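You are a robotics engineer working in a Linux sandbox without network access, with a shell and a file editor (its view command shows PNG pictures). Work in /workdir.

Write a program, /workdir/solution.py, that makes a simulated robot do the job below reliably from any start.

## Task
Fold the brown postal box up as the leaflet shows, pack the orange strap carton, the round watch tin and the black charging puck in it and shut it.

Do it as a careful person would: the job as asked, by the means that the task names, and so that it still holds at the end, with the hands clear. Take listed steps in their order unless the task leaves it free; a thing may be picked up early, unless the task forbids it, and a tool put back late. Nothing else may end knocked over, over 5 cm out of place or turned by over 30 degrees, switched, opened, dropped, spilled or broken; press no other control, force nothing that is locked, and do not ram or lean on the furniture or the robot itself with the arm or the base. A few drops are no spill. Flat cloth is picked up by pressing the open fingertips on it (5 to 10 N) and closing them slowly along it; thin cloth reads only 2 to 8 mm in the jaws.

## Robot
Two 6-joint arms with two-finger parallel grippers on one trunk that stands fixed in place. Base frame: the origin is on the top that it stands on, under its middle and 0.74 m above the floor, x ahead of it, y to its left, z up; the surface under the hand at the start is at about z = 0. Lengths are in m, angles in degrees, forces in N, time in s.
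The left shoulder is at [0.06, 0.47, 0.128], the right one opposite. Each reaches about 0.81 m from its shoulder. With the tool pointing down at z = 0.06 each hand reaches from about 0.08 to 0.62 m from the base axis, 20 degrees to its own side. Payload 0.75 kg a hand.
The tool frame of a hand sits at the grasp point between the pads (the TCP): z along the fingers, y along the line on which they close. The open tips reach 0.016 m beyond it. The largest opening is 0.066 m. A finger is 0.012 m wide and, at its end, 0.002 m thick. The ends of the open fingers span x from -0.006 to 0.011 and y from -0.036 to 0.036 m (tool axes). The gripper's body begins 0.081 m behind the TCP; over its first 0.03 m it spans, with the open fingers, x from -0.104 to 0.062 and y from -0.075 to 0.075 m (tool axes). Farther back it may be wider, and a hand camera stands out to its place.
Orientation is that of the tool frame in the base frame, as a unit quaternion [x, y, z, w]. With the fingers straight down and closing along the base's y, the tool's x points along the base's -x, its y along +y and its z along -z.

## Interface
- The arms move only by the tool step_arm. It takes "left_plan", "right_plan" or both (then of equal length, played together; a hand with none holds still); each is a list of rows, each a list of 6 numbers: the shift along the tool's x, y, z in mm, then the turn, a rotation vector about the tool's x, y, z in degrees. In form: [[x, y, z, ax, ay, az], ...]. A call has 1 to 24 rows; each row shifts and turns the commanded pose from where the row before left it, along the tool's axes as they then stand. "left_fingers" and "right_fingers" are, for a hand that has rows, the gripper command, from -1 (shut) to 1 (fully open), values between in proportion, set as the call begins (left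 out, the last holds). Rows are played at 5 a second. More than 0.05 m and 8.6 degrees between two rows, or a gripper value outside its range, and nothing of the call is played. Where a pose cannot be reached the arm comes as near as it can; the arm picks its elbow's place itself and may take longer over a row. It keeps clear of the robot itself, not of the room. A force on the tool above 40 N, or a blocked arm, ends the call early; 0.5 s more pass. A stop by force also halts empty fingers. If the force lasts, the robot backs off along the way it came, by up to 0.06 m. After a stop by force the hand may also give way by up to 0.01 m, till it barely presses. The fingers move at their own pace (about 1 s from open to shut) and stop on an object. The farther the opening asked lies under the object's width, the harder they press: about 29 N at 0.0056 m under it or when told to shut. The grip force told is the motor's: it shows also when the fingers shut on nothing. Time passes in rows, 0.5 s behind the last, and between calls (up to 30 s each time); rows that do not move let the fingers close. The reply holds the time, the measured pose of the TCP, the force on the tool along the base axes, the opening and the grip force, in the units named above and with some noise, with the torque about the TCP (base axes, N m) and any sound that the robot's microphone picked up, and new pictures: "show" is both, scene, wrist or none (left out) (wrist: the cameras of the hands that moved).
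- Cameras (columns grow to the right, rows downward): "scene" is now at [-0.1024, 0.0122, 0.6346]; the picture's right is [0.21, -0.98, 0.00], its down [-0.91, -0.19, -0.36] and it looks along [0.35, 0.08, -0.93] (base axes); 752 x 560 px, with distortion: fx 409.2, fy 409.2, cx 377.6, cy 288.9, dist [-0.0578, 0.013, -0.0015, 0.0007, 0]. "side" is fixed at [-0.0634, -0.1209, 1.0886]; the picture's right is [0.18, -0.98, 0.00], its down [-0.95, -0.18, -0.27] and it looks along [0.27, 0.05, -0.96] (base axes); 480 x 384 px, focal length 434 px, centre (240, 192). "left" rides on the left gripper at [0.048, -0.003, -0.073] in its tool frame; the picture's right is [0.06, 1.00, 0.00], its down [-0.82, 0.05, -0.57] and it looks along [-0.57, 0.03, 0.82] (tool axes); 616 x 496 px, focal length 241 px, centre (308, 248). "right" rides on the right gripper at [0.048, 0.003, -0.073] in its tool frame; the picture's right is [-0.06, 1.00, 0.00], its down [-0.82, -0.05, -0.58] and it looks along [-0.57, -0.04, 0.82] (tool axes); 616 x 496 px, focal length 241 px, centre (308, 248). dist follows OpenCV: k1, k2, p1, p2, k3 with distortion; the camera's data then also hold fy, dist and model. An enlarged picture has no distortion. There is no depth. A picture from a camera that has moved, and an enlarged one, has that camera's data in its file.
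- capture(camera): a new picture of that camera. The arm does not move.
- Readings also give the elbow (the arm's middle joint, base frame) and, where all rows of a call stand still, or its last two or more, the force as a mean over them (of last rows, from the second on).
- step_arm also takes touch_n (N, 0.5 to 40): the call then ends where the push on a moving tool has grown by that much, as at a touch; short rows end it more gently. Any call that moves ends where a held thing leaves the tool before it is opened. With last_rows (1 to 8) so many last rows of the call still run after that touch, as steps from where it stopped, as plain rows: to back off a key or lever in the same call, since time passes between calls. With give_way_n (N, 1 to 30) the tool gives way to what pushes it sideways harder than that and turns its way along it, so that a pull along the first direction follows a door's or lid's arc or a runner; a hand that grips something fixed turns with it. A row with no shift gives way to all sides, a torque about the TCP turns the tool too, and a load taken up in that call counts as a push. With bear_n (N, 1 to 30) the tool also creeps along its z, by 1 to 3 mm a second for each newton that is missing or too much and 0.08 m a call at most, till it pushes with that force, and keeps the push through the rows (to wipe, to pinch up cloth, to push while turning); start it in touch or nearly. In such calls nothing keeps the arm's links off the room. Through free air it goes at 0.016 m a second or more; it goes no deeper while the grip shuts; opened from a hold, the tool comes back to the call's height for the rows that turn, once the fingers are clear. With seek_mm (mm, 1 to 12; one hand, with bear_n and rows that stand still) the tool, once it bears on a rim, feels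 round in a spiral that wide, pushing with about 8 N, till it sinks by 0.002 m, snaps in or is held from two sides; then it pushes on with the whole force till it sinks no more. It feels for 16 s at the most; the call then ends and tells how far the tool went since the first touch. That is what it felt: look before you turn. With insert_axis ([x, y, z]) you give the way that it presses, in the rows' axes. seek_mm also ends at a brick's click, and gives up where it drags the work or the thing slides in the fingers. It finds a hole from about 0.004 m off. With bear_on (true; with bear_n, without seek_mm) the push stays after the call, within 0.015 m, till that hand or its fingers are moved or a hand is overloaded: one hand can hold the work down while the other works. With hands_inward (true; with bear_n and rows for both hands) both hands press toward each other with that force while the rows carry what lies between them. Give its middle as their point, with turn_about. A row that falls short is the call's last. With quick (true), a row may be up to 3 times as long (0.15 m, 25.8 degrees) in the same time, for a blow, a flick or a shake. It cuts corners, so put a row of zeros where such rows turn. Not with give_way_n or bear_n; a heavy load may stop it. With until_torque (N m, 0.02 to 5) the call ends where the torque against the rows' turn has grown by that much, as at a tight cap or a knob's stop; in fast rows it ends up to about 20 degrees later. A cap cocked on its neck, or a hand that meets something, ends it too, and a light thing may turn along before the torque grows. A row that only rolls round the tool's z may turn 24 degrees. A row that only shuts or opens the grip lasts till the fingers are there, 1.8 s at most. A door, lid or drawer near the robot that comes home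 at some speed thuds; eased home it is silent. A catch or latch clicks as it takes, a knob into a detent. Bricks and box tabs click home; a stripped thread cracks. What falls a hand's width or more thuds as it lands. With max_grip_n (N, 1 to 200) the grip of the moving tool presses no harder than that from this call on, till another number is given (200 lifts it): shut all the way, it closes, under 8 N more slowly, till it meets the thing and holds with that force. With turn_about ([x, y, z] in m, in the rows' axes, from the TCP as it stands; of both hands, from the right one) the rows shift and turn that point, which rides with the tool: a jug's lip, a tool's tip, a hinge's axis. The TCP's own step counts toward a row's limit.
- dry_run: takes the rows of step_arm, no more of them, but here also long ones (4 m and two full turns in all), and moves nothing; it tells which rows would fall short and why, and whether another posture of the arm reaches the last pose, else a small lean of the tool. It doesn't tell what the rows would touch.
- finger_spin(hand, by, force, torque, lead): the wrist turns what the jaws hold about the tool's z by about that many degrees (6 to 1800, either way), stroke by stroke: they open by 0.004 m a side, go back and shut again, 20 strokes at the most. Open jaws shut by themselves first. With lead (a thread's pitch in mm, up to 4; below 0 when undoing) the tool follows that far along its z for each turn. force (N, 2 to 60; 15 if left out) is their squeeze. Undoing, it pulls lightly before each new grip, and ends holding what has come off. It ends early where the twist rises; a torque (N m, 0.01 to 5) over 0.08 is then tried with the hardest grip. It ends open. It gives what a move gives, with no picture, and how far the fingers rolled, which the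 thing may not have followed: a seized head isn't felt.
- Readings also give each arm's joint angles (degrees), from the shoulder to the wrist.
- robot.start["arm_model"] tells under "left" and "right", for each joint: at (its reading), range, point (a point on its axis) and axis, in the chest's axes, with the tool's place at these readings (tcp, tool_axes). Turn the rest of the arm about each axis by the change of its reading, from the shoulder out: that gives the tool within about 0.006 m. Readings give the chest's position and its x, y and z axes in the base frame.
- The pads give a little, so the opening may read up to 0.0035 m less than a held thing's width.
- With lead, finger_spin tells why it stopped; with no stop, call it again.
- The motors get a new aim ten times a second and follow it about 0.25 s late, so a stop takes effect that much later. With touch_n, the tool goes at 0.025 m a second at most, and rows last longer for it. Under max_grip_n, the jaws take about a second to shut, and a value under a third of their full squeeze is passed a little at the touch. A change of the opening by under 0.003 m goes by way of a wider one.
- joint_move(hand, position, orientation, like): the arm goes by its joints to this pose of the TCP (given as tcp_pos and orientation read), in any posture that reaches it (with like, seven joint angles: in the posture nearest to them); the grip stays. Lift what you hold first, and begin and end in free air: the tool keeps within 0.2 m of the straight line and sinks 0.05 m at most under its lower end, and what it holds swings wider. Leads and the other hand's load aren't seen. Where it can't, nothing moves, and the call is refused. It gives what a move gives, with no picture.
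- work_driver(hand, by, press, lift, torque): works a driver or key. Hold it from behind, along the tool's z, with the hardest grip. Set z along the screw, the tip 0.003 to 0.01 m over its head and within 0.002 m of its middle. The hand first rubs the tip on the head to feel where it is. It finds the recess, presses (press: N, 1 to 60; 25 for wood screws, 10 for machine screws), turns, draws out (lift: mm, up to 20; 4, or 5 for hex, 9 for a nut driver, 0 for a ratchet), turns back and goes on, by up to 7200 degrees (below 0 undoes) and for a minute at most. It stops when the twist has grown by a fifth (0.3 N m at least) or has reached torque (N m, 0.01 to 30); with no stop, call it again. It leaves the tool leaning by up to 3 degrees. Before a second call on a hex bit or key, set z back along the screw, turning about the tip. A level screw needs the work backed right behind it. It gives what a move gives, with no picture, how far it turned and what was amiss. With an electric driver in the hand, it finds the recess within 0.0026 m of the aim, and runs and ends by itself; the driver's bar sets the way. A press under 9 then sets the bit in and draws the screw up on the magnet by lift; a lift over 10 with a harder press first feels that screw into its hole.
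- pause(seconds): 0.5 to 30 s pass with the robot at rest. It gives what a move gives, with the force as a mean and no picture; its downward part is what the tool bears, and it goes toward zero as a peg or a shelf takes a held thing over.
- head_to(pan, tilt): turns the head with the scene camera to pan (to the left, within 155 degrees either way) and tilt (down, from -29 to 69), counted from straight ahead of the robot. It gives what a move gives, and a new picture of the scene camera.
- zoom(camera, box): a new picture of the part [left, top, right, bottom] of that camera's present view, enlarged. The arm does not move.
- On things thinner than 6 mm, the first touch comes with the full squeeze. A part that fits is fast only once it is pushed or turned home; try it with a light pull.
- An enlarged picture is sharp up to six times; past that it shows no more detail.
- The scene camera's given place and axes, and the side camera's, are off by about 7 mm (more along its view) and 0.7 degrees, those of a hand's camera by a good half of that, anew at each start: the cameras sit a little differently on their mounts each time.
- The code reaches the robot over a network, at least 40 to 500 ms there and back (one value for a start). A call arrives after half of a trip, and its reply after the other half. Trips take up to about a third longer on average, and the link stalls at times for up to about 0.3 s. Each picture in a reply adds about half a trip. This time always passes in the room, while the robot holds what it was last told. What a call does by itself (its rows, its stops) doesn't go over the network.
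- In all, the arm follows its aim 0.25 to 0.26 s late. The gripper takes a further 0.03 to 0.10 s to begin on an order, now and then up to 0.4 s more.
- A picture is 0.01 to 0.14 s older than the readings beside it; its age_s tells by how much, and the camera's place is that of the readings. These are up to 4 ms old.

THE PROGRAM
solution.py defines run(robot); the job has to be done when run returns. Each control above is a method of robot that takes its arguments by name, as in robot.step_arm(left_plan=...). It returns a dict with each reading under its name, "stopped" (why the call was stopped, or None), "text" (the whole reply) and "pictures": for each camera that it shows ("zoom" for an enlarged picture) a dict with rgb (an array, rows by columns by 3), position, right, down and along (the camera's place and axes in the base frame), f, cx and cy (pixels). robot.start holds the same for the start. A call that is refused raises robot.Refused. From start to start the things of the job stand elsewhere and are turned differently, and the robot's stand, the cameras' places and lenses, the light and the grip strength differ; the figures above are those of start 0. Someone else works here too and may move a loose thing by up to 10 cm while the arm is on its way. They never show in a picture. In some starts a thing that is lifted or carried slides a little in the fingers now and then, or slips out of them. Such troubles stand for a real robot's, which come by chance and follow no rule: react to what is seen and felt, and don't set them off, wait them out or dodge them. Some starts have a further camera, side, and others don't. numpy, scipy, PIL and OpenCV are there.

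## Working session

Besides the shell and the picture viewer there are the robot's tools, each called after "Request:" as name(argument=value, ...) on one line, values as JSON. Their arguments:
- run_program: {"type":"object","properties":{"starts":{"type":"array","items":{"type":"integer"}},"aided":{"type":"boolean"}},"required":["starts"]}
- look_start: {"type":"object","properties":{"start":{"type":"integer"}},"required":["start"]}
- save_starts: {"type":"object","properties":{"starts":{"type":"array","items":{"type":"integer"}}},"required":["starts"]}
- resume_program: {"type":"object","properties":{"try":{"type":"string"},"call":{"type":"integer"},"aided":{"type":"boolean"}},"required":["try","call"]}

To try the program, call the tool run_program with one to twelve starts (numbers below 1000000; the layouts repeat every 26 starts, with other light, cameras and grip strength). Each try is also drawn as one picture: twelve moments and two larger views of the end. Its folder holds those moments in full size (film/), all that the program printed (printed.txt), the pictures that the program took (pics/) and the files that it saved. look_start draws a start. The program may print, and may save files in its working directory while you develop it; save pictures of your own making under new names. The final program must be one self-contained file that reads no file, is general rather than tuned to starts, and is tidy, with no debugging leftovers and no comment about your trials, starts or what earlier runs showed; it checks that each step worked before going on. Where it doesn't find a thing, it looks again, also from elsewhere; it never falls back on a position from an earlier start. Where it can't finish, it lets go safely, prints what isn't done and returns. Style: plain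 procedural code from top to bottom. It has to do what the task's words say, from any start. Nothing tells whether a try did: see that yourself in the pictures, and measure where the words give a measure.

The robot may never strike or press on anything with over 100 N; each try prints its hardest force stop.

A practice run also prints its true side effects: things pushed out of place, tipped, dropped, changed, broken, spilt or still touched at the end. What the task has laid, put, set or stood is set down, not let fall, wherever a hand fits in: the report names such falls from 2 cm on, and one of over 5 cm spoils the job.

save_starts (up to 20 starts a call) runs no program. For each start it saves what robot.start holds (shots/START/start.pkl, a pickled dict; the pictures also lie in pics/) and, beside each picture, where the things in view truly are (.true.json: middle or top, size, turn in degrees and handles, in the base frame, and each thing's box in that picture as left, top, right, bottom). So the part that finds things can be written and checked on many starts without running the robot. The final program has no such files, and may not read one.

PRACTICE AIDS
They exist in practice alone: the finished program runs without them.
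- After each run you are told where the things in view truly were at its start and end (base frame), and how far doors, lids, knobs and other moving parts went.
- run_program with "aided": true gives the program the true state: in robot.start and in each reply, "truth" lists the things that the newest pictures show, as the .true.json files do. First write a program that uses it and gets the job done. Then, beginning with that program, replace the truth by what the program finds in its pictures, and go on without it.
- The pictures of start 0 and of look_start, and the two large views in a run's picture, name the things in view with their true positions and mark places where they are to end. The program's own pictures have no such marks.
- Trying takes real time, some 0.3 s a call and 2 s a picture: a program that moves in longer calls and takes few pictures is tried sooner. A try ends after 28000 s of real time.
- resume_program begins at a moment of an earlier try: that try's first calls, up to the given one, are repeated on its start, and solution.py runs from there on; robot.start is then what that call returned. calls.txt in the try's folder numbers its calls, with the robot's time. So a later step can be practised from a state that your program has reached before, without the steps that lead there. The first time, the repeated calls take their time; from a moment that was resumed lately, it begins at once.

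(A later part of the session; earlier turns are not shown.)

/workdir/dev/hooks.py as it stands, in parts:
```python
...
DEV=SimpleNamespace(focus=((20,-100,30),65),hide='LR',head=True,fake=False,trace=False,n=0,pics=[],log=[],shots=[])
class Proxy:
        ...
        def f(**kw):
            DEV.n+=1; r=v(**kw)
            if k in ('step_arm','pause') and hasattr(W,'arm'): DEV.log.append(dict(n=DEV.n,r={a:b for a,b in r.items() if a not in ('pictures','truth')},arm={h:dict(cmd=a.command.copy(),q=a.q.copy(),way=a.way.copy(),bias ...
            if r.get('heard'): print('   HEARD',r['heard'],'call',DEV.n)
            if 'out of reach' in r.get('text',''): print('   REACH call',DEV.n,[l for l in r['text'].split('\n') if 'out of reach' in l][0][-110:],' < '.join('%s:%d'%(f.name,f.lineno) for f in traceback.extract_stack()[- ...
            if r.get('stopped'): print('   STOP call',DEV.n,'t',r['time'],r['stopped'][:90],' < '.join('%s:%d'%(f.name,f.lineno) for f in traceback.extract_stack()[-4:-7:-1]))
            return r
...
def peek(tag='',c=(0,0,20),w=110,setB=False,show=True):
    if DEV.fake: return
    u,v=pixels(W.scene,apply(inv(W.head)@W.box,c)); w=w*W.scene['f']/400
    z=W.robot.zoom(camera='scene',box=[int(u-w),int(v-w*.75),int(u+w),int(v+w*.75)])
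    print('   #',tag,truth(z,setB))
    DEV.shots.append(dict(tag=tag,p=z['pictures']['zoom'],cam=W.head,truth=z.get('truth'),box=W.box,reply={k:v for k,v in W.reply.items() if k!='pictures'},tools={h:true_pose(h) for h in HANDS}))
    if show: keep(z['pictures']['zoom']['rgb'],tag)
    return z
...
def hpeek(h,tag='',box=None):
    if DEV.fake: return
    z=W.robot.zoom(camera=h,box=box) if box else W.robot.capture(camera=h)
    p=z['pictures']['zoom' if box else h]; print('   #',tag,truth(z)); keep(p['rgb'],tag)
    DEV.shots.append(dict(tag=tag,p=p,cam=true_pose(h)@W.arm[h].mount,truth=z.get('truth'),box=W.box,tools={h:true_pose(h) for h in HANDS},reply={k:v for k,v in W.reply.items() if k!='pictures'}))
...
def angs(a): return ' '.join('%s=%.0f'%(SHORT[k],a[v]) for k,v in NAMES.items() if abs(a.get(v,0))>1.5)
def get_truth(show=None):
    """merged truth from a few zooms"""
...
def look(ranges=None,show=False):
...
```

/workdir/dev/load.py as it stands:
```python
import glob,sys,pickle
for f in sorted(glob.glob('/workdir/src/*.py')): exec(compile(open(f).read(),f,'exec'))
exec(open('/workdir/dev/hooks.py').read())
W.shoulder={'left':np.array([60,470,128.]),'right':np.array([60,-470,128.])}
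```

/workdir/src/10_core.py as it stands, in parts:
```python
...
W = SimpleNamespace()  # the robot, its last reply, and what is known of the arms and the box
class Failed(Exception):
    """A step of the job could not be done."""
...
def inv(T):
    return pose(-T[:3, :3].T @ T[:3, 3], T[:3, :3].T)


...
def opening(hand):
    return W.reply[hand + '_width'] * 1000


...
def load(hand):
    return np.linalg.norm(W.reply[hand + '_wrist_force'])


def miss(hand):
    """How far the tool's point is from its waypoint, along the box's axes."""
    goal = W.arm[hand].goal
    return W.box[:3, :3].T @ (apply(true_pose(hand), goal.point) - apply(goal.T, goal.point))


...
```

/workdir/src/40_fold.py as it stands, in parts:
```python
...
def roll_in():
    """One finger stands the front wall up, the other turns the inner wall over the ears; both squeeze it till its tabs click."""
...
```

View /workdir/runs/071_start124/film/09_573s.png

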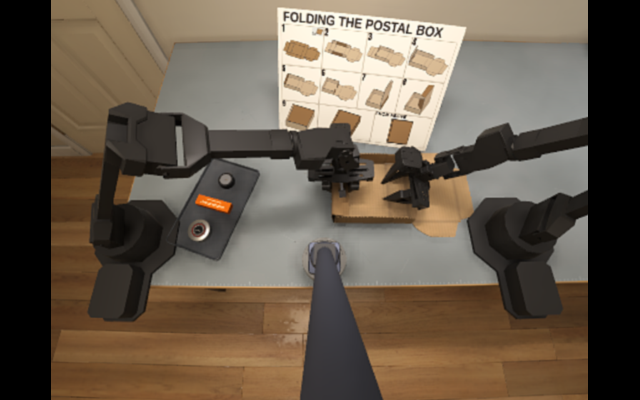

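```bash
cd /workdir && python3 - <<'E'
from PIL import Image
d='runs/071_start124/pics/'
ims=[Image.open(d+f'{n}_zoom.png').convert('RGB') for n in (183,244,262,302)]
print([i.size for i in ims])
w,h=ims[0].size
o=Image.new('RGB',(2*w,2*h))
for k,i in enumerate(ims): o.paste(i.resize((w,h)),(k%2*w,k//2*h))
o.save('/tmp/a.png')
E
tail -30 runs/071_start124/calls.txt | cut -c1-200; ls runs/071_start124/pics | head -40
```

```text
[(752, 561), (752, 561), (752, 561), (752, 561)]
302 694.0 s step_arm
303 695.4 s step_arm
304 696.8 s step_arm
305 698.2 s step_arm
306 699.6 s step_arm
307 700.8 s step_arm
308 702.0 s step_arm
309 703.8 s step_arm
310 705.4 s step_arm
311 707.0 s step_arm
312 709.5 s step_arm
313 711.5 s step_arm
314 713.5 s step_arm
315 716.3 s step_arm
316 717.7 s step_arm
317 720.5 s step_arm
318 723.0 s step_arm
319 725.3 s step_arm
320 727.7 s step_arm
321 730.9 s step_arm
322 734.7 s step_arm
323 737.2 s step_arm
324 739.2 s step_arm
325 743.8 s step_arm
326 744.8 s joint_move
327 747.5 s step_arm
328 751.3 s step_arm
329 752.3 s joint_move
330 752.5 s zoom
331 753.2 s zoom
000_left.json
000_left.png
000_right.json
000_right.png
000_scene.json
000_scene.png
000_side.json
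000_side.png
005_scene.json
005_scene.png
007_left.json
007_left.png
008_right.json
008_right.png
011_left.json
011_left.png
012_right.json
012_right.png
015_left.json
015_left.png
016_right.json
016_right.png
018_left.json
018_left.png
019_right.json
019_right.png
022_left.json
022_left.png
023_right.json
023_right.png
025_left.json
025_left.png
026_right.json
026_right.png
029_scene.json
029_scene.png
043_zoom.json
043_zoom.png
056_zoom.json
056_zoom.png
```

View /tmp/a.png

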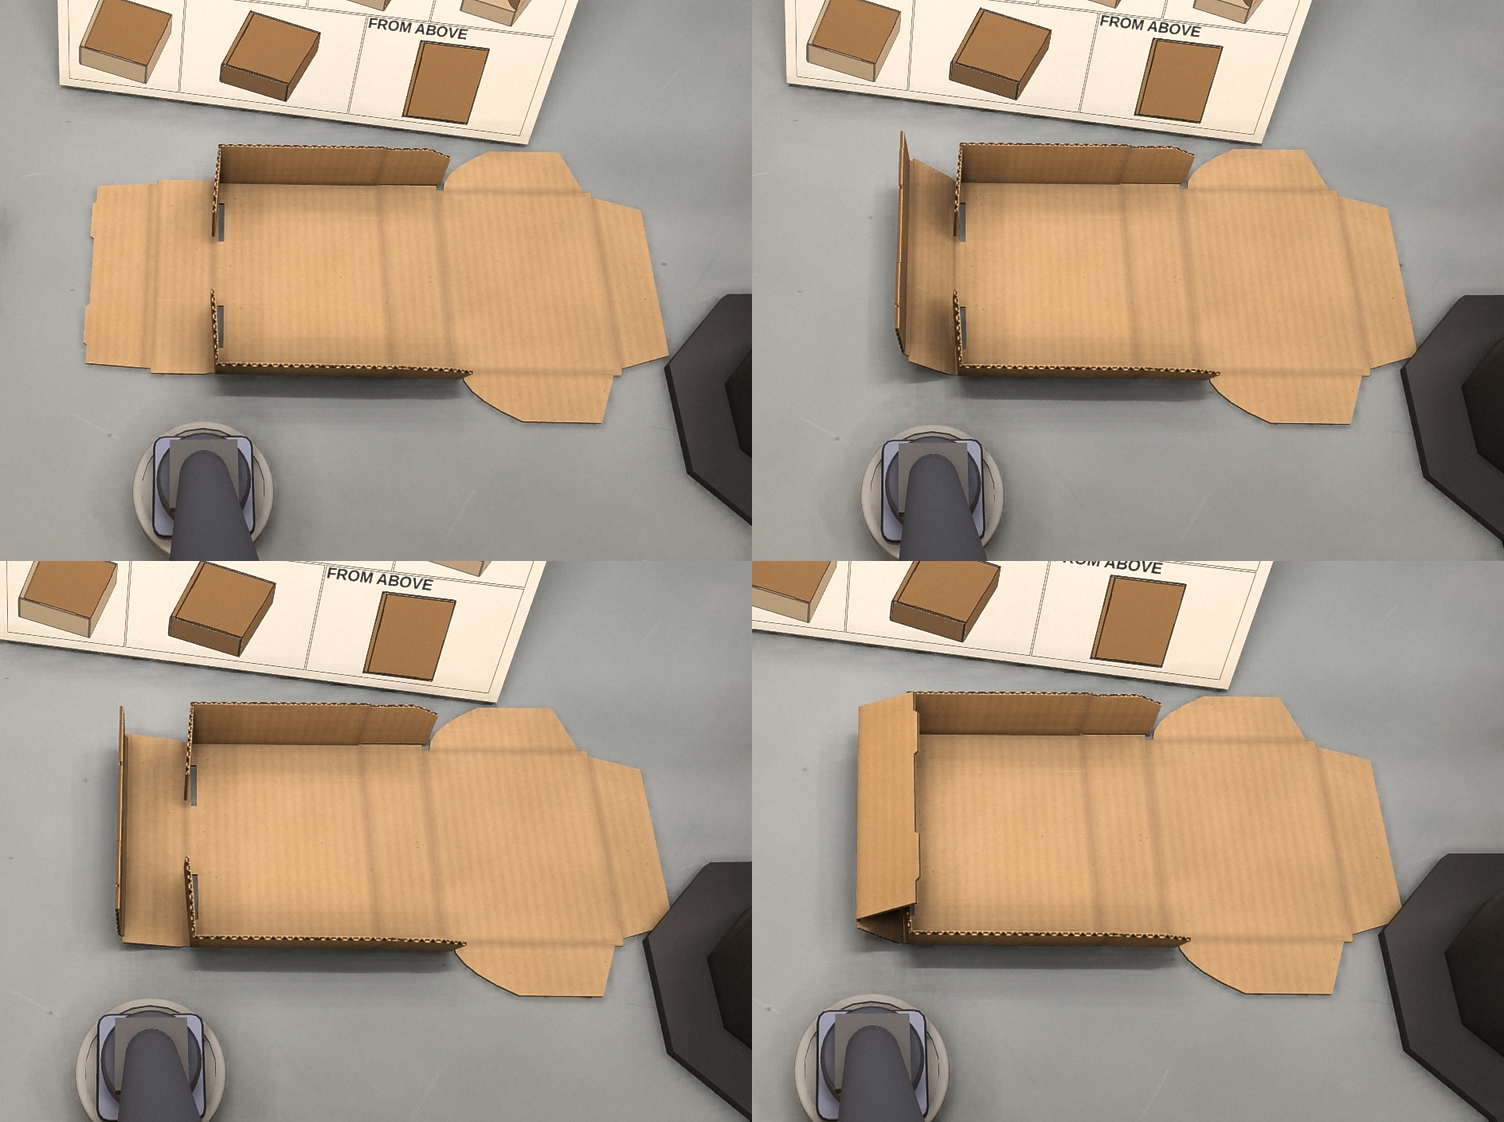

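```bash
cd /workdir && cat dev/hooks.py; cat exp.py; cat dev/mkstate.py; cat > dev/roll2.py <<'E'
exec(open('/workdir/dev/load.py').read())
import re,glob
for d in sys.argv[1:]:
    try:
        txt=open(d+'/log.txt').read(); L=pickle.load(open(d+'/log.pkl','rb'))
        st=pickle.load(open(d+'/state_4.pkl','rb'))[1]; vars(W).update(st); h=W.front
    except Exception as e: continue
    for m in re.finditer(r'> roll_in call (\d+)',txt):
        n0=int(m[1]); out=[]
        for e in L:
            if n0+11<e['n']<n0+30:
                r=e['r']; w=r[h+'_width']*1000
                if w>55 and e['n']>n0+16: break
                out.append('%s%.0f(%.0f)'%('!' if r['stopped'] else '',w,r[h+'_finger_force']))
        F=re.search(r'LOOK[^\n]* (F=\d+)',txt[m.start():],re.S)
        print(d[-12:],F and F[1],'g%.0f'%max(e['r'][h+'_finger_force'] for e in L),' '.join(out))
E
python3 dev/roll2.py runs/063_* runs/065_* runs/068* runs/071_* | cut -c1-230
```

```text
# ======== dev hooks
import pickle, time, base64, zlib, traceback
np.set_printoptions(precision=1, suppress=True, linewidth=190)
DEV=SimpleNamespace(focus=((20,-100,30),65),hide='LR',head=True,fake=False,trace=False,n=0,pics=[],log=[],shots=[])
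class Proxy:
    def __init__(s,r): s._r=r
    def __getattr__(s,k):
        v=getattr(s._r,k)
        if k in ('start','Refused'): return v
        def f(**kw):
            DEV.n+=1; r=v(**kw)
            if k in ('step_arm','pause') and hasattr(W,'arm'): DEV.log.append(dict(n=DEV.n,r={a:b for a,b in r.items() if a not in ('pictures','truth')},arm={h:dict(cmd=a.command.copy(),q=a.q.copy(),way=a.way.copy(),bias=a.bias.copy(),offset=a.offset,goal=a.goal) for h,a in W.arm.items()}))
            if r.get('heard'): print('   HEARD',r['heard'],'call',DEV.n)
            if 'out of reach' in r.get('text',''): print('   REACH call',DEV.n,[l for l in r['text'].split('\n') if 'out of reach' in l][0][-110:],' < '.join('%s:%d'%(f.name,f.lineno) for f in traceback.extract_stack()[-4:-7:-1]))
            if r.get('stopped'): print('   STOP call',DEV.n,'t',r['time'],r['stopped'][:90],' < '.join('%s:%d'%(f.name,f.lineno) for f in traceback.extract_stack()[-4:-7:-1]))
            return r
        return f
SHORT={'left side':'L','right side':'R','left front ear':'Lf','right front ear':'Rf','left back ear':'Lb','right back ear':'Rb','front wall':'F','wall top':'T','inner wall':'I','back wall':'B','lid':'lid','lid flap':'flap','left lid wing':'Lw','right lid wing':'Rw'}
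def truth(r,setB=False):
    if 'truth' not in r: return ''
    t={x['name']:x for x in r['truth']}; b=t.get('brown postal box'); s=''
    if b:
        B=flat_pose(b['centre'][0]*1000,b['centre'][1]*1000,b['yaw'])
        if not hasattr(W,'gauge'): W.gauge=W.box@inv(B)
        B=W.gauge@B; D=inv(W.box)@B
        if setB: W.box=B
        s='dbox %.0f,%.0f,%.0f%s '%(D[0,3],D[1,3],yaw_of(D),' TILT %s z%s'%(b['tilt'],b['centre'][2]) if b['tilt'] else '')
    return s+' '.join('%s=%.0f'%(v,t['brown postal box '+k]['now']) for k,v in SHORT.items() if 'brown postal box '+k in t and abs(t['brown postal box '+k]['now'])>.9)
def keep(im,tag):
    im=im[:,:,::-1].copy(); cv2.putText(im,tag,(10,30),0,1,(0,0,255),2); DEV.pics.append(im)
def peek(tag='',c=(0,0,20),w=110,setB=False,show=True):
    if DEV.fake: return
    u,v=pixels(W.scene,apply(inv(W.head)@W.box,c)); w=w*W.scene['f']/400
    z=W.robot.zoom(camera='scene',box=[int(u-w),int(v-w*.75),int(u+w),int(v+w*.75)])
    print('   #',tag,truth(z,setB))
    DEV.shots.append(dict(tag=tag,p=z['pictures']['zoom'],cam=W.head,truth=z.get('truth'),box=W.box,reply={k:v for k,v in W.reply.items() if k!='pictures'},tools={h:true_pose(h) for h in HANDS}))
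    if show: keep(z['pictures']['zoom']['rgb'],tag)
    return z
def tr(tag='',setB=False): peek(tag,setB=setB,show=False)
def hpeek(h,tag='',box=None):
    if DEV.fake: return
    z=W.robot.zoom(camera=h,box=box) if box else W.robot.capture(camera=h)
    p=z['pictures']['zoom' if box else h]; print('   #',tag,truth(z)); keep(p['rgb'],tag)
    DEV.shots.append(dict(tag=tag,p=p,cam=true_pose(h)@W.arm[h].mount,truth=z.get('truth'),box=W.box,tools={h:true_pose(h) for h in HANDS},reply={k:v for k,v in W.reply.items() if k!='pictures'}))
def tell(h,tag=''):
    g=W.arm[h].goal; T=true_pose(h)
    print(tag,h[0],W.reply['time'],'want',apply(inv(W.box)@g.T,g.point),'miss',miss(h),W.box[:3,:3].T@rotvec(T[:3,:3]@g.T[:3,:3].T),'F',W.box[:3,:3].T@W.reply[h+'_wrist_force'],'w %.1f g %.1f'%(opening(h),W.reply[h+'_finger_force']))
NAMES={'left side':('side',-1),'right side':('side',1),'left front ear':('front ear',-1),'right front ear':('front ear',1),'left back ear':('back ear',-1),'right back ear':('back ear',1),'front wall':'front','wall top':'top','inner wall':'inner','back wall':'back','lid':'lid','lid flap':'flap','left lid wing':('wing',-1),'right lid wing':('wing',1)}
def angs(a): return ' '.join('%s=%.0f'%(SHORT[k],a[v]) for k,v in NAMES.items() if abs(a.get(v,0))>1.5)
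def get_truth(show=None):
    """merged truth from a few zooms"""
    t={}; first=None
    for c,w in (((0,50,20),250),((0,-100,20),60),((0,210,40),70),((0,60,20),70),((60,-80,20),35),((-60,-80,20),35),((0,-120,30),30)):
        u,v=pixels(W.scene,apply(inv(W.head)@W.box,c)); w=w*W.scene['f']/400
        z=W.robot.zoom(camera='scene',box=[int(max(0,u-w)),int(max(0,v-w*.75)),int(min(752,u+w)),int(min(560,v+w*.75))])
        first=first or z
        t.update({x['name']:x for x in z.get('truth',[])})
        if all('brown postal box '+k in t for k in NAMES) and 'brown postal box' in t: break
    a={v:t['brown postal box '+k]['now'] for k,v in NAMES.items() if 'brown postal box '+k in t}
    b=t.get('brown postal box'); B=None
    if b:
        B=flat_pose(b['centre'][0]*1000,b['centre'][1]*1000,b['yaw'])
        if not hasattr(W,'gauge'): W.gauge=W.box@inv(B)
        B=W.gauge@B
    return B,a,t,first
def tlook(tag='',show=True):
    if DEV.fake: return
    B,a,t,z=get_truth(); D=inv(W.box)@B
    DEV.shots.append(dict(tag=tag,p=z['pictures']['zoom'],cam=W.head,tbox=B,tang=dict(a),box=W.box,ang=dict(W.angle),tools={h:true_pose(h) for h in HANDS},truth=t))
    W.box=B; W.angle.update(a); b=t['brown postal box']
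    print('LOOK',tag,W.reply['time'],'box %.0f,%.0f,%.0f moved %.0f,%.0f,%.0f'%(*B[:2,3],yaw_of(B)%360,*D[:2,3],yaw_of(D)),angs(a),'TILT %s'%b['tilt'] if b['tilt'] else '')
    if show: keep(z['pictures']['zoom']['rgb'],tag)
real_look=look; real_track=track
def track(picture,camera,box,angles,ranges):
    r=real_track(picture,camera,box,angles,ranges); DEV.last=(picture,camera,box,dict(angles),ranges,r); return r
def note(*a):
    if not DEV.fake: print(*['%.1f'%x if isinstance(x,float) else x for x in a])
def look(ranges=None,show=False):
    if DEV.fake: return
    before=W.box
    try: real_look(ranges)
    finally:
        p,cam,b0,a0,rg,(b1,a1,share)=DEV.last; D=inv(before)@W.box; s=''; rec=dict(tag='t%d'%W.reply['time'],p=p,cam=cam,box=b0,ang=a0,ranges=rg,fit=(b1,a1,share))
        if DEV.aided:
            B,a,t,z=get_truth()
            if B is not None:
                E=inv(B)@W.box; rec.update(tbox=B,tang=dict(a))
                s='| err %.0f,%.0f,%.1f | true %s %s'%(*E[:2,3],yaw_of(E),' '.join('%s=%.0f'%(SHORT[k],a[v]) for k,v in NAMES.items() if v in a and (abs(a[v]-W.angle[v])>2.5 or v in (ranges or {}))),'TILT %s'%t['brown postal box']['tilt'] if t['brown postal box']['tilt'] else '')
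        DEV.shots.append(rec)
        print('LOOK t%d'%W.reply['time'],'%.0f,%.0f,%.0f mv %.0f,%.0f,%.0f sh %.2f'%(*W.box[:2,3],yaw_of(W.box)%360,*D[:2,3],yaw_of(D),share),angs({k:W.angle[k] for k in ranges or {}}),s)
        if show or share<.5: keep(p['rgb'],rec['tag'])
def trace(h,tag,show=False):
    if DEV.fake or not DEV.trace: return
    z=W.robot.capture(camera=h); c,w=DEV.focus
    u,v=pixels(W.scene,apply(inv(W.head)@W.box,c)); w=w*W.scene['f']/400
    y=W.robot.zoom(camera='scene',box=[int(u-w),int(v-w*.75),int(u+w),int(v+w*.75)])
    both={'truth':list({x['name']:x for x in z.get('truth',[])+y.get('truth',[])}.values())}
    print(' ',tag,'miss',miss(h),'w %.1f g %.0f'%(opening(h),W.reply[h+'_finger_force']),' '.join(x for x in truth(both).split() if x[0] not in DEV.hide))
    if show: keep((y['pictures']['zoom'] if DEV.head else z['pictures'][h])['rgb'],tag)
def sheet(name='sheet.jpg',cols=3,w=520):
    a=[cv2.resize(x,(w,w*3//4),interpolation=cv2.INTER_AREA) for x in DEV.pics]
    while len(a)%cols: a.append(a[0]*0)
    if a: cv2.imwrite(name,np.vstack([np.hstack(a[i:i+cols]) for i in range(0,len(a),cols)]))
def mark(name):
    if DEV.fake: return
    W.reply=W.robot.pause(seconds=.5)
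    d={k:v for k,v in vars(W).items() if k not in ('robot','reply')}
    if 'scene' in d: d['scene']=dict(d['scene'],rgb=np.zeros_like(d['scene']['rgb']))
    pickle.dump((DEV.n,d),open(f'state_{name}.pkl','wb')); print('== mark',name,'call',DEV.n,'t',W.reply['time'])
def dev_run(robot,main):
    import sys
    out=sys.stdout; sys.stdout=open('log.txt','w',buffering=1)
    try:
        robot=Proxy(robot); DEV.aided='truth' in robot.start
        if STATE:
            DEV.n,d=pickle.loads(zlib.decompress(base64.b64decode(STATE[min(STATE,key=lambda t:abs(t-robot.start['time']))]))); W.clicks=0; vars(W).update(d); W.robot=robot; W.reply=robot.start
        main(robot)
    except Exception as e:
        print('EXC',repr(e)[:250],' < '.join('%s:%d'%(f.name,f.lineno) for f in traceback.extract_tb(e.__traceback__)[:1:-1]))
        try: peek('end',w=170)
        except Exception: pass
    finally:
        sheet(); pickle.dump(DEV.shots,open('shots.pkl','wb')); pickle.dump(DEV.log,open('log.pkl','wb'))
        sys.stdout.close(); sys.stdout=out; print(open('log.txt').read().strip().split('\n')[-1][:300])

def dry(**k):
    if DEV.fake:
        for n,v in k.items(): W.angle[NAMES[{b:a for a,b in SHORT.items()}[n]]]=v
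def st(h,name,tag):
    if DEV.fake or not DEV.trace: return 0
    z=W.robot.capture(camera=h); t={x['name']:x for x in z.get('truth',[])}; k='brown postal box '+{b:a for a,b in NAMES.items()}[name]
    a=t[k]['now'] if k in t else None
    F=W.box@HINGES[name]; T=inv(F)@true_pose(h); w=opening(h); p=sorted([apply(T,(3.5,s*w/2,16)) for s in (-1,1)],key=lambda p:p[0])
    print('  ',tag,'a',a,'phi %.1f'%np.degrees(np.arctan2(-T[0,2],-T[2,2])),'Fz',W.reply[h+'_wrist_force'][2],'in',p[1],'out',p[0][::2],'w %.1f g %.1f'%(w,W.reply[h+'_finger_force']),' '.join(x for x in truth(z).split() if x[0] not in 'LR'))
    return a

def steps(robot,a=0,b=99):
    DEV.aided=getattr(DEV,'aided',False) or bool(STATE)
    if a==0: wake(robot)
    for i,(what,f) in enumerate(STEPS):
        if a<=i<b: do(f); mark('%d'%(i+1))

def _logged(f):
    def g(*a,**k):
        if not DEV.fake: print('>',f.__name__,*[x for x in a if not isinstance(x,(np.ndarray,dict))],'call',DEV.n)
        return f(*a,**k)
    return g
for _n in 'pry_up carry_box crease twist_ear raise_front curl_top roll_in seat_tabs raise_back twist_wing twist_flap shut_lid pack let_go'.split(): globals()[_n]=_logged(globals()[_n])
_locate=locate; _match=match_good
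def match_good(*a):
    r=_match(*a); DEV.match=r; return r
def locate(name,*a):
    r=_locate(name,*a)
    if len(a)>2 or r is None: print('  locate',name,'%.2f %.0f %.0f %.0f'%DEV.match)
    return r

MARG={}; _next_row=next_row
def next_row(h,goal):
    r=_next_row(h,goal); q=W.arm[h].q
    lim=np.minimum(q-[-175,-104,2,-175,-105,-175],[175,70,178,175,126,175]-q); sing=abs(q[4])
    if not DEV.fake and (lim.min()<9 or sing<14):
        import sys
        f=sys._getframe(1); names=[]
        while f and len(names)<2:
            if f.f_code.co_name not in ('go','g','settle','work_against'): names.append('%s:%d'%(f.f_code.co_name,f.f_lineno))
            f=f.f_back
        k=' < '.join(names)+(' sing' if sing<14 else ' lim%d'%(lim.argmin()+1)); MARG[k]=min(MARG.get(k,99),sing if sing<14 else lim.min())
        pickle.dump(MARG,open('marg.pkl','wb'))
    return r
def main(robot):
    steps(robot)
"""mkstate.py rundir call k : state at any call of a dev run (base state_k) -> st/<run>_<call>/state.pkl"""
exec(open('/workdir/dev/load.py').read())
import os
d,n,k=sys.argv[1],int(sys.argv[2]),sys.argv[3]
L=pickle.load(open(d+'/log.pkl','rb')); S=pickle.load(open(d+'/shots.pkl','rb')); st=pickle.load(open(f'{d}/state_{k}.pkl','rb'))[1]
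e=[e for e in L if e['n']==n][0]; t=e['r']['time']
f=[s for s in S if 'fit' in s and int(s['tag'][1:])<=t][-1]['fit']; st['box'],st['angle']=f[0],dict(f[1])
for h,a in e['arm'].items():
    A=st['arm'][h]; A.command,A.q,A.way,A.bias,A.goal=a['cmd'],a['q'],a['way'],a['bias'],a['goal']
o=f'st/{os.path.basename(d)}_{n}'; os.makedirs(o,exist_ok=True)
pickle.dump((n,st),open(o+'/state.pkl','wb')); open(o+'/log.txt','w').write(f'== mark x call {n} t {t}\n'); print(o,t)
/063_start52 F=90 g22 54(0) 46(0) 42(0) 37(0) 33(2) 30(1) 30(1) 23(10) 16(8) 9(11) 9(11)
/063_start53 F=90 g34 54(0) 46(0) 42(0) 37(0) 33(1) 30(1) !29(2) 29(2) 22(13) 15(14) 8(18) 9(19)
/063_start56 F=90 g34 54(0) 46(0) 42(0) 37(0) 33(1) 30(1) 29(1) 22(14) 14(11) 8(21) 8(33)
/063_start57 F=89 g33 66(0) 66(1) 54(0) 46(0) 42(0) 37(0) 33(2) 30(1) 29(2) 20(6) !10(2) 10(3) 8(27)
/063_start58 F=53 g31 66(0) 54(0) 46(0) 42(0) 37(0) !36(0) 34(3) !30(1) 30(2) 30(1) 21(6) !14(0) 12(6) 8(30) 8(30)
/063_start58 F=90 g31 66(0) 66(0) 66(0) 54(1) 46(1) 42(0) 37(0) 33(1) 30(1) 30(1) !20(2) 20(2) !22(0) 10(3) 8(30)
/063_start59 F=90 g28 66(1) 54(0) 46(0) 42(0) 37(0) 33(1) 31(1) 29(1) 22(10) 13(7) 8(20) 8(21)
/063_start60 F=90 g34 66(2) 54(0) 46(0) 42(1) 37(1) !35(2) 33(2) !33(1) 31(2) 28(3) 19(13) !10(3) 10(3) 8(33)
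/063_start61 F=90 g32 54(0) 46(0) 42(0) 37(1) 34(2) 29(2) 29(1) 21(6) 12(6) 8(22) 8(23)
/063_start62 F=90 g29 66(0) 54(0) 46(0) 42(0) 37(1) 36(2) 30(2) 28(2) 19(9) 10(8) 8(28)
/063_start63 F=90 g34 66(1) 54(0) 46(0) 42(0) 37(0) 33(1) 31(0) 29(0) 22(14) 16(19) 8(23) 8(23)
/063_start65 F=91 g34 54(0) 46(0) 42(0) 37(1) 32(1) 30(0) 30(1) 21(9) !14(0) 11(0) 8(33) 8(33)
/063_start66 F=89 g34 66(1) 54(0) 46(0) 42(0) 37(1) 33(1) 30(1) 30(1) 21(10) !14(0) 11(1) 8(32) 8(32)
/065_start54 F=92 g29 66(0) 66(1) 54(0) 46(0) 42(0) 37(1) 34(0) 31(0) 29(0) 22(10) 13(7) 9(21) 9(21)
/065_start55 F=89 g22 66(0) 66(0) 54(0) 46(0) 42(0) 37(1) !36(0) 32(4) !31(2) 35(7) !29(1) 29(1) 21(10) 16(20) 14(15) 11(22) 9(17) 9(15)
/065_start64 F=89 g26 54(0) 46(0) 42(1) 37(0) 33(1) 30(1) 30(1) 21(8) !14(0) 11(0) 8(26) 8(26)
/065_start67 F=53 g34 54(0) 46(0) 42(0) 37(0) 33(1) 30(0) 29(2) 20(5) 11(4) 8(33) 8(33)
/065_start67 F=91 g34 66(1) 66(1) 66(0) 66(1) 54(0) 46(1) 42(1) 36(0) !33(1) 33(0) 30(1) 29(0) 20(1) !10(2) 10(1) 8(33)
/065_start68 F=91 g27 54(0) 46(0) 42(0) 37(0) 33(1) 30(1) 30(0) 22(10) !12(0) 12(1) 9(17) 9(17)
/065_start69 F=90 g34 54(0) 46(0) 42(0) 37(1) 33(0) 30(1) 29(0) 21(13) 12(9) 8(33) 8(33)
/065_start71 F=90 g33 54(0) 46(0) 42(0) 37(0) 33(1) 30(1) 30(0) 21(7) !14(0) 12(3) 8(22) 8(23)
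/065_start72 F=91 g34 54(0) 46(1) 42(0) 37(1) 33(0) 30(1) 29(1) 20(6) !13(0) 10(1) 8(29) 8(29)
/065_start74 F=91 g34 54(0) 46(0) 42(0) 37(0) 33(1) 30(0) 30(1) !20(0) 21(3) !13(0) 11(2) 8(23) 8(23)
/065_start76 F=89 g34 54(0) 46(0) 42(0) 37(0) 33(1) 30(0) 29(1) !19(2) 20(2) !20(0) 10(1) 8(33)
/065_start83 F=90 g24 66(0) 54(0) 46(0) 42(0) 37(0) 33(1) 30(1) 29(1) !23(1) !19(2) 20(1) !13(0) 10(2) 8(22)
/065_start84 F=90 g34 54(0) 46(0) 42(0) 37(1) 34(1) 30(0) 29(1) !19(1) 19(1) !21(2) 10(3) 8(34)
068_start114 F=54 g33 54(0) 46(0) 42(0) 37(0) !33(2) 33(1) 33(1) 32(0) !35(1) !24(2) !25(1) !25(1) 22(4) !12(0) 13(1) 8(16) 8(16)
068_start114 F=54 g33 66(0) 54(1) 46(1) 42(0) 37(0) 33(3) !33(1) 30(2) 27(2) !21(1) 21(0) !8(21) 11(3) 8(32) 8(33)
068_start114 F=55 g33 54(0) 46(0) 42(0) 37(0) !33(1) 33(2) 29(1) 28(3) 18(5) 9(11) 9(12)
071_start114 F=90 g34 66(1) 66(1) 54(0) 46(0) 42(0) 37(0) 33(1) 30(1) 29(1) 20(11) !13(0) 10(1) 8(33) 9(17) 8(33)
071_start124 F=48 g23 54(0) 46(0) 49(17) 46(21) 46(20) 43(19) 41(19) 40(22) 40(21) 39(20) 42(22) 38(20) 41(22) 36(21) 40(22) 36(20) 36(20) 35(13)
071_start124 F=52 g23 54(0) 46(0) 42(1) 37(0) 34(3) !45(0) 35(18) 35(17) 34(20) 34(20) 34(20) 39(23) 33(12) 40(22) 32(10) 39(22) 32(9) 30(21)
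071_start124 F=52 g23 66(0) 54(1) 46(0) 42(0) 38(2) 34(1) !30(0) 31(2) !29(0) 30(2) 20(2) 11(2) 8(22) 8(22) 8(12) 8(22)
071_start125 F=90 g34 54(0) 46(0) 42(1) 37(0) 33(1) 30(1) 29(2) !23(0) 18(9) !22(0) 9(5) 8(33) 8(18) 8(33)
071_start126 F=91 g31 66(2) 66(1) 54(0) 46(0) 42(0) 37(0) 33(1) 30(1) 30(0) 22(13) 14(8) 8(17) 8(16) 8(17) 9(16)
071_start127 F=89 g28 54(0) 46(0) 42(0) 37(1) !36(2) 36(0) 33(1) 28(1) 19(9) 14(17) 8(21) 8(20) 8(17) 8(27)
071_start128 F=90 g34 66(1) 54(0) 46(0) 42(0) 37(0) 33(1) 30(1) 29(1) 21(10) !11(0) 11(0) 8(33) 8(33) 9(18) 8(33)
/071_start58 F=90 g31 54(0) 46(0) 42(0) 37(0) 33(0) 30(0) 29(2) !20(0) 20(2) !10(1) 10(2) 8(30) 9(17) 8(30)
/071_start67 F=91 g34 54(0) 46(0) 42(2) 37(0) 32(2) 29(2) 29(2) 21(11) 12(9) 8(27) 8(27) 9(18) 8(33)
```

```bash
cd /workdir && python3 dev/mkstate.py runs/071_start124 219 4 && cat > exp.py <<'E'
def main(robot):
    DEV.aided=True
    W.angle['inner']=22
    look({'front': (0, 60), 'top': (0, 85)})
    global work_against
    wa=work_against
    def work_against(hand,holder,goal,extra,**o):
        r=wa(hand,holder,goal,extra,**o)
        B,a,t,z=get_truth()
        print('  c',DEV.n,'w %.0f g %.0f'%(opening(hand),W.reply[hand+'_finger_force']),'miss',miss(hand),angs(a), (inv(W.box)@B)[:2,3] if B is not None else '')
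        if opening(hand)<60:
            peek('w%.0f'%opening(hand),c=(0,-60,30),w=75); hpeek(hand,'w%.0f'%opening(hand))
        if opening(hand)<60 and len(DEV.pics)>=10: raise Failed('enough')
        return r
    roll_in()
E
python3 build.py exp.py st/071_start124_219/state.pkl; sed -n 215,226p runs/071_start124/calls.txt; cat build.py
```

```text
st/071_start124_219 503.6
st/071_start124_219/state.pkl resume call 219 503.6
215 493.2 s step_arm
216 495.7 s step_arm
217 497.3 s step_arm
218 499.5 s step_arm
219 503.6 s step_arm
220 504.6 s joint_move
221 504.9 s zoom
222 510.1 s step_arm
223 514.1 s step_arm
224 517.1 s step_arm
225 519.7 s step_arm
226 521.0 s step_arm
"""build.py exp.py [state.pkl]  -> solution.py (dev);  build.py final -> clean"""
import sys,glob,base64,zlib,pickle
src=''.join(open(f).read() for f in sorted(glob.glob('src/*.py')))
if sys.argv[1]=='final': out=src.rstrip()+'\n'
else:
    st={}
    import re,os
    for f in sys.argv[2:]:
        raw=open(f,'rb').read(); n=pickle.loads(raw)[0]
        t=float(re.search(r'call %d t (\S+)'%n,''.join(l for l in open(os.path.dirname(f)+'/log.txt') if l.startswith('== mark')))[1])
        st[t]=base64.b64encode(zlib.compress(raw)).decode(); print(f,'resume call',n,t)
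    out=src+open('dev/hooks.py').read()+f'\nSTATE={st!r}\n'+open(sys.argv[1]).read()+'\ndef run(robot): dev_run(robot,main)\n'
compile(out,'s','exec'); open('solution.py','w').write(out)
```

```bash
cd /workdir && sed -i "s/    W.angle\['inner'\]=22/    resync(W.front); W.angle['inner']=22/" exp.py && python3 build.py exp.py st/071_start124_219/state.pkl
```

```text
st/071_start124_219/state.pkl resume call 219 503.6
```

Request:
resume_program(try="071_start124", call=219, aided=true)

```text
start 124: the program ran to its end; ended at 579 s after 120 calls; force stops 0; side effects: post box is still touched; post box front is still touched; post box inner is still touched; picture: runs/072_start124/film.png
truly, at the start (base frame, m): brown postal box middle [0.187, -0.013, 0.002], turned -179.0 degrees; orange strap carton middle [0.147, 0.282, 0.013], turned 74.0 degrees; brown postal box inside top [0.188, -0.015, 0.003], turned -179.0 degrees; round watch tin middle [0.075, 0.307, 0.014], turned 71.0 degrees; black charging puck middle [0.215, 0.259, 0.013], turned 71.0 degrees; brown postal box left side middle [0.298, -0.011, 0.002], turned to 0.0 degrees (shut 90.0, open 0.0); postal box leaflet middle [0.434, -0.097, 0.133], turned -100.0 degrees; brown postal box left front ear middle [0.297, 0.086, 0.002], turned to -0.0 degrees (shut 90.0, open 0.0); brown postal box left back ear middle [0.299, -0.107, 0.002], turned to 0.0 degrees (shut 90.0, open 0.0); brown postal box front wall middle [0.186, 0.083, 0.002], turned to -0.0 degrees (shut 90.0, open 0.0); brown postal box wall top middle [0.186, 0.11, 0.002], turned to -0.0 degrees (shut 90.0, open 0.0); brown postal box back wall middle [0.189, -0.109, 0.002], turned to -0.0 degrees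 (shut 90.0, open 0.0); brown postal box inner wall middle [0.185, 0.137, 0.002], turned to 0.0 degrees (shut 90.0, open 0.0); brown postal box right side middle [0.077, -0.014, 0.002], turned to 0.0 degrees (shut 90.0, open 0.0); brown postal box left lid wing middle [0.29, -0.201, 0.002], turned to 0.0 degrees (shut 90.0, open 0.0); brown postal box right front ear middle [0.076, 0.083, 0.002], turned to -0.0 degrees (shut 90.0, open 0.0)
truly, at the end (base frame, m): brown postal box middle [0.185, -0.101, 0.001], turned 179.0 degrees; orange strap carton middle [0.147, 0.282, 0.013], turned 74.0 degrees; brown postal box inside top [0.185, -0.103, 0.003], turned 179.0 degrees; round watch tin middle [0.075, 0.307, 0.014], turned 71.0 degrees; black charging puck middle [0.215, 0.259, 0.013], turned 71.0 degrees; brown postal box inner wall middle [0.186, -0.05, 0.032], turned to 56.6 degrees (shut 90.0, open 0.0); brown postal box wall top middle [0.186, -0.031, 0.05], turned to 85.8 degrees (shut 90.0, open 0.0); brown postal box front wall middle [0.186, -0.029, 0.026], turned to 87.6 degrees (shut 90.0, open 0.0); brown postal box back wall middle [0.184, -0.197, 0.002], turned to 0.4 degrees (shut 90.0, open 0.0); brown postal box left front ear middle [0.244, -0.034, 0.026], turned to 89.4 degrees (shut 90.0, open 0.0); brown postal box right front ear middle [0.129, -0.032, 0.026], turned to 89.4 degrees (shut 90.0, open 0.0); brown postal box right back ear middle [0.096, -0.195, 0.025], turned to -0.9 degrees (shut 90.0, open 0.0); brown postal box left back ear middle [0.271, -0.198, 0.025], turned to -0.8 degrees (shut 90.0, open 0.0); brown postal box left side middle [0.272, -0.103, 0.026], turned to 88.8 degrees (shut 90.0, open 0.0); brown postal box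 right side middle [0.098, -0.1, 0.026], turned to 88.8 degrees (shut 90.0, open 0.0); brown postal box lid middle [0.182, -0.288, 0.002], turned to -0.2 degrees (shut 90.0, open 0.0)
truly, parts that move: brown postal box left side turns from 90 (shut) to 0 (open) degrees: 0 at the start, 0 to 138.8 on the way, 88.8 at the end; brown postal box left front ear turns from 90 (shut) to 0 (open) degrees: -0 at the start, -6 to 148 on the way, 89.4 at the end; brown postal box left back ear turns from 90 (shut) to 0 (open) degrees: 0 at the start, -6.2 to 0.1 on the way, -0.8 at the end; brown postal box front wall turns from 90 (shut) to 0 (open) degrees: -0 at the start, -0.3 to 89.5 on the way, 87.6 at the end; brown postal box wall top turns from 90 (shut) to 0 (open) degrees: -0 at the start, -0.3 to 92.9 on the way, 85.8 at the end; brown postal box back wall turns from 90 (shut) to 0 (open) degrees: -0 at the start, -0.8 to 0.8 on the way, 0.4 at the end; brown postal box inner wall turns from 90 (shut) to 0 (open) degrees: 0 at the start, -0.4 to 71.2 on the way, 56.6 at the end; brown postal box right side turns from 90 (shut) to 0 (open) degrees: 0 at the start, 0 to 137.9 on the way, 88.8 at the end
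   # end dbox 1,-1,0 L=89 R=89 Lf=89 Rf=89 F=88 T=86 I=56
```

```bash
cd /workdir && cat runs/072_start124/log.txt | cut -c1-200
```

```text
LOOK t504 189,-100,179 mv -0,9,0 sh 0.76 F=13 T=54 | err 0,0,0.0 | true  
> roll_in call 228
  c 240 w 66 g 0 miss [-0.   5.1  8.1] L=81 R=80 Lf=86 Rf=86 F=28 T=50 I=26 [ 0. -1.]
  c 248 w 66 g 0 miss [1.7 4.4 4.2] L=81 R=80 Lf=86 Rf=86 F=35 T=50 I=26 [ 0. -1.]
  c 256 w 66 g 0 miss [1.9 1.8 1.7] L=81 R=80 Lf=86 Rf=86 F=44 T=50 I=26 [ 0. -1.]
  c 264 w 66 g 0 miss [1.6 0.2 1.2] L=81 R=80 Lf=86 Rf=86 F=55 T=50 I=26 [ 0. -1.]
  c 272 w 66 g 0 miss [ 2.2 -0.1  0.4] L=81 R=80 Lf=86 Rf=86 F=68 T=50 I=26 [1. 0.]
  c 280 w 66 g 0 miss [ 1.8  0.5 -0.4] L=80 R=79 Lf=88 Rf=89 F=81 T=50 I=26 [1. 0.]
  c 288 w 66 g 0 miss [ 2.   0.  -0.5] L=80 R=79 Lf=95 Rf=97 F=88 T=47 I=26 [1. 0.]
  c 296 w 54 g 0 miss [-0.8 -1.7 -2.5] L=81 R=81 Lf=90 Rf=93 F=85 T=48 I=37 [ 1. -1.]
   # w54 dbox 1,-1,0 L=81 R=81 Lf=90 Rf=93 F=85 T=48 I=37
   # w54 dbox 1,-1,0 L=81 R=81 Lf=90 Rf=93 F=85 T=48 I=37
  c 306 w 46 g 0 miss [-1.2  0.4 -0.1] L=83 R=83 Lf=95 Rf=98 F=89 T=54 I=40 [ 1. -1.]
   # w46 dbox 1,-1,0 L=83 R=83 Lf=95 Rf=98 F=89 T=54 I=40
   # w46 dbox 1,-1,0 L=83 R=83 Lf=95 Rf=98 F=89 T=54 I=40
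  c 316 w 42 g 1 miss [-0.5  0.7 -0.2] L=85 R=86 Lf=94 Rf=95 F=89 T=60 I=48 [ 1. -1.]
   # w42 dbox 1,-1,0 L=85 R=86 Lf=94 Rf=95 F=89 T=60 I=48
   # w42 dbox 1,-1,0 L=85 R=86 Lf=94 Rf=95 F=90 T=60 I=48
  c 326 w 37 g 0 miss [-0.5 -2.6 -2.2] L=88 R=88 Lf=89 Rf=89 F=87 T=78 I=53 [ 1. -1.]
   # w37 dbox 1,-1,0 L=88 R=88 Lf=89 Rf=89 F=87 T=78 I=53
   # w37 dbox 1,-1,0 L=88 R=88 Lf=89 Rf=89 F=87 T=78 I=53
  c 336 w 34 g 2 miss [-0.  -0.5 -0.3] L=89 R=89 Lf=89 Rf=89 F=88 T=86 I=56 [ 1. -1.]
   # w34 dbox 1,-1,0 L=89 R=89 Lf=89 Rf=89 F=88 T=86 I=56
   # w34 dbox 1,-1,0 L=89 R=89 Lf=89 Rf=89 F=88 T=86 I=56
EXC Failed('enough') work_against:1687 < squeeze:945 < roll_in:1022 < g:1649
   # end dbox 1,-1,0 L=89 R=89 Lf=89 Rf=89 F=88 T=86 I=56
```

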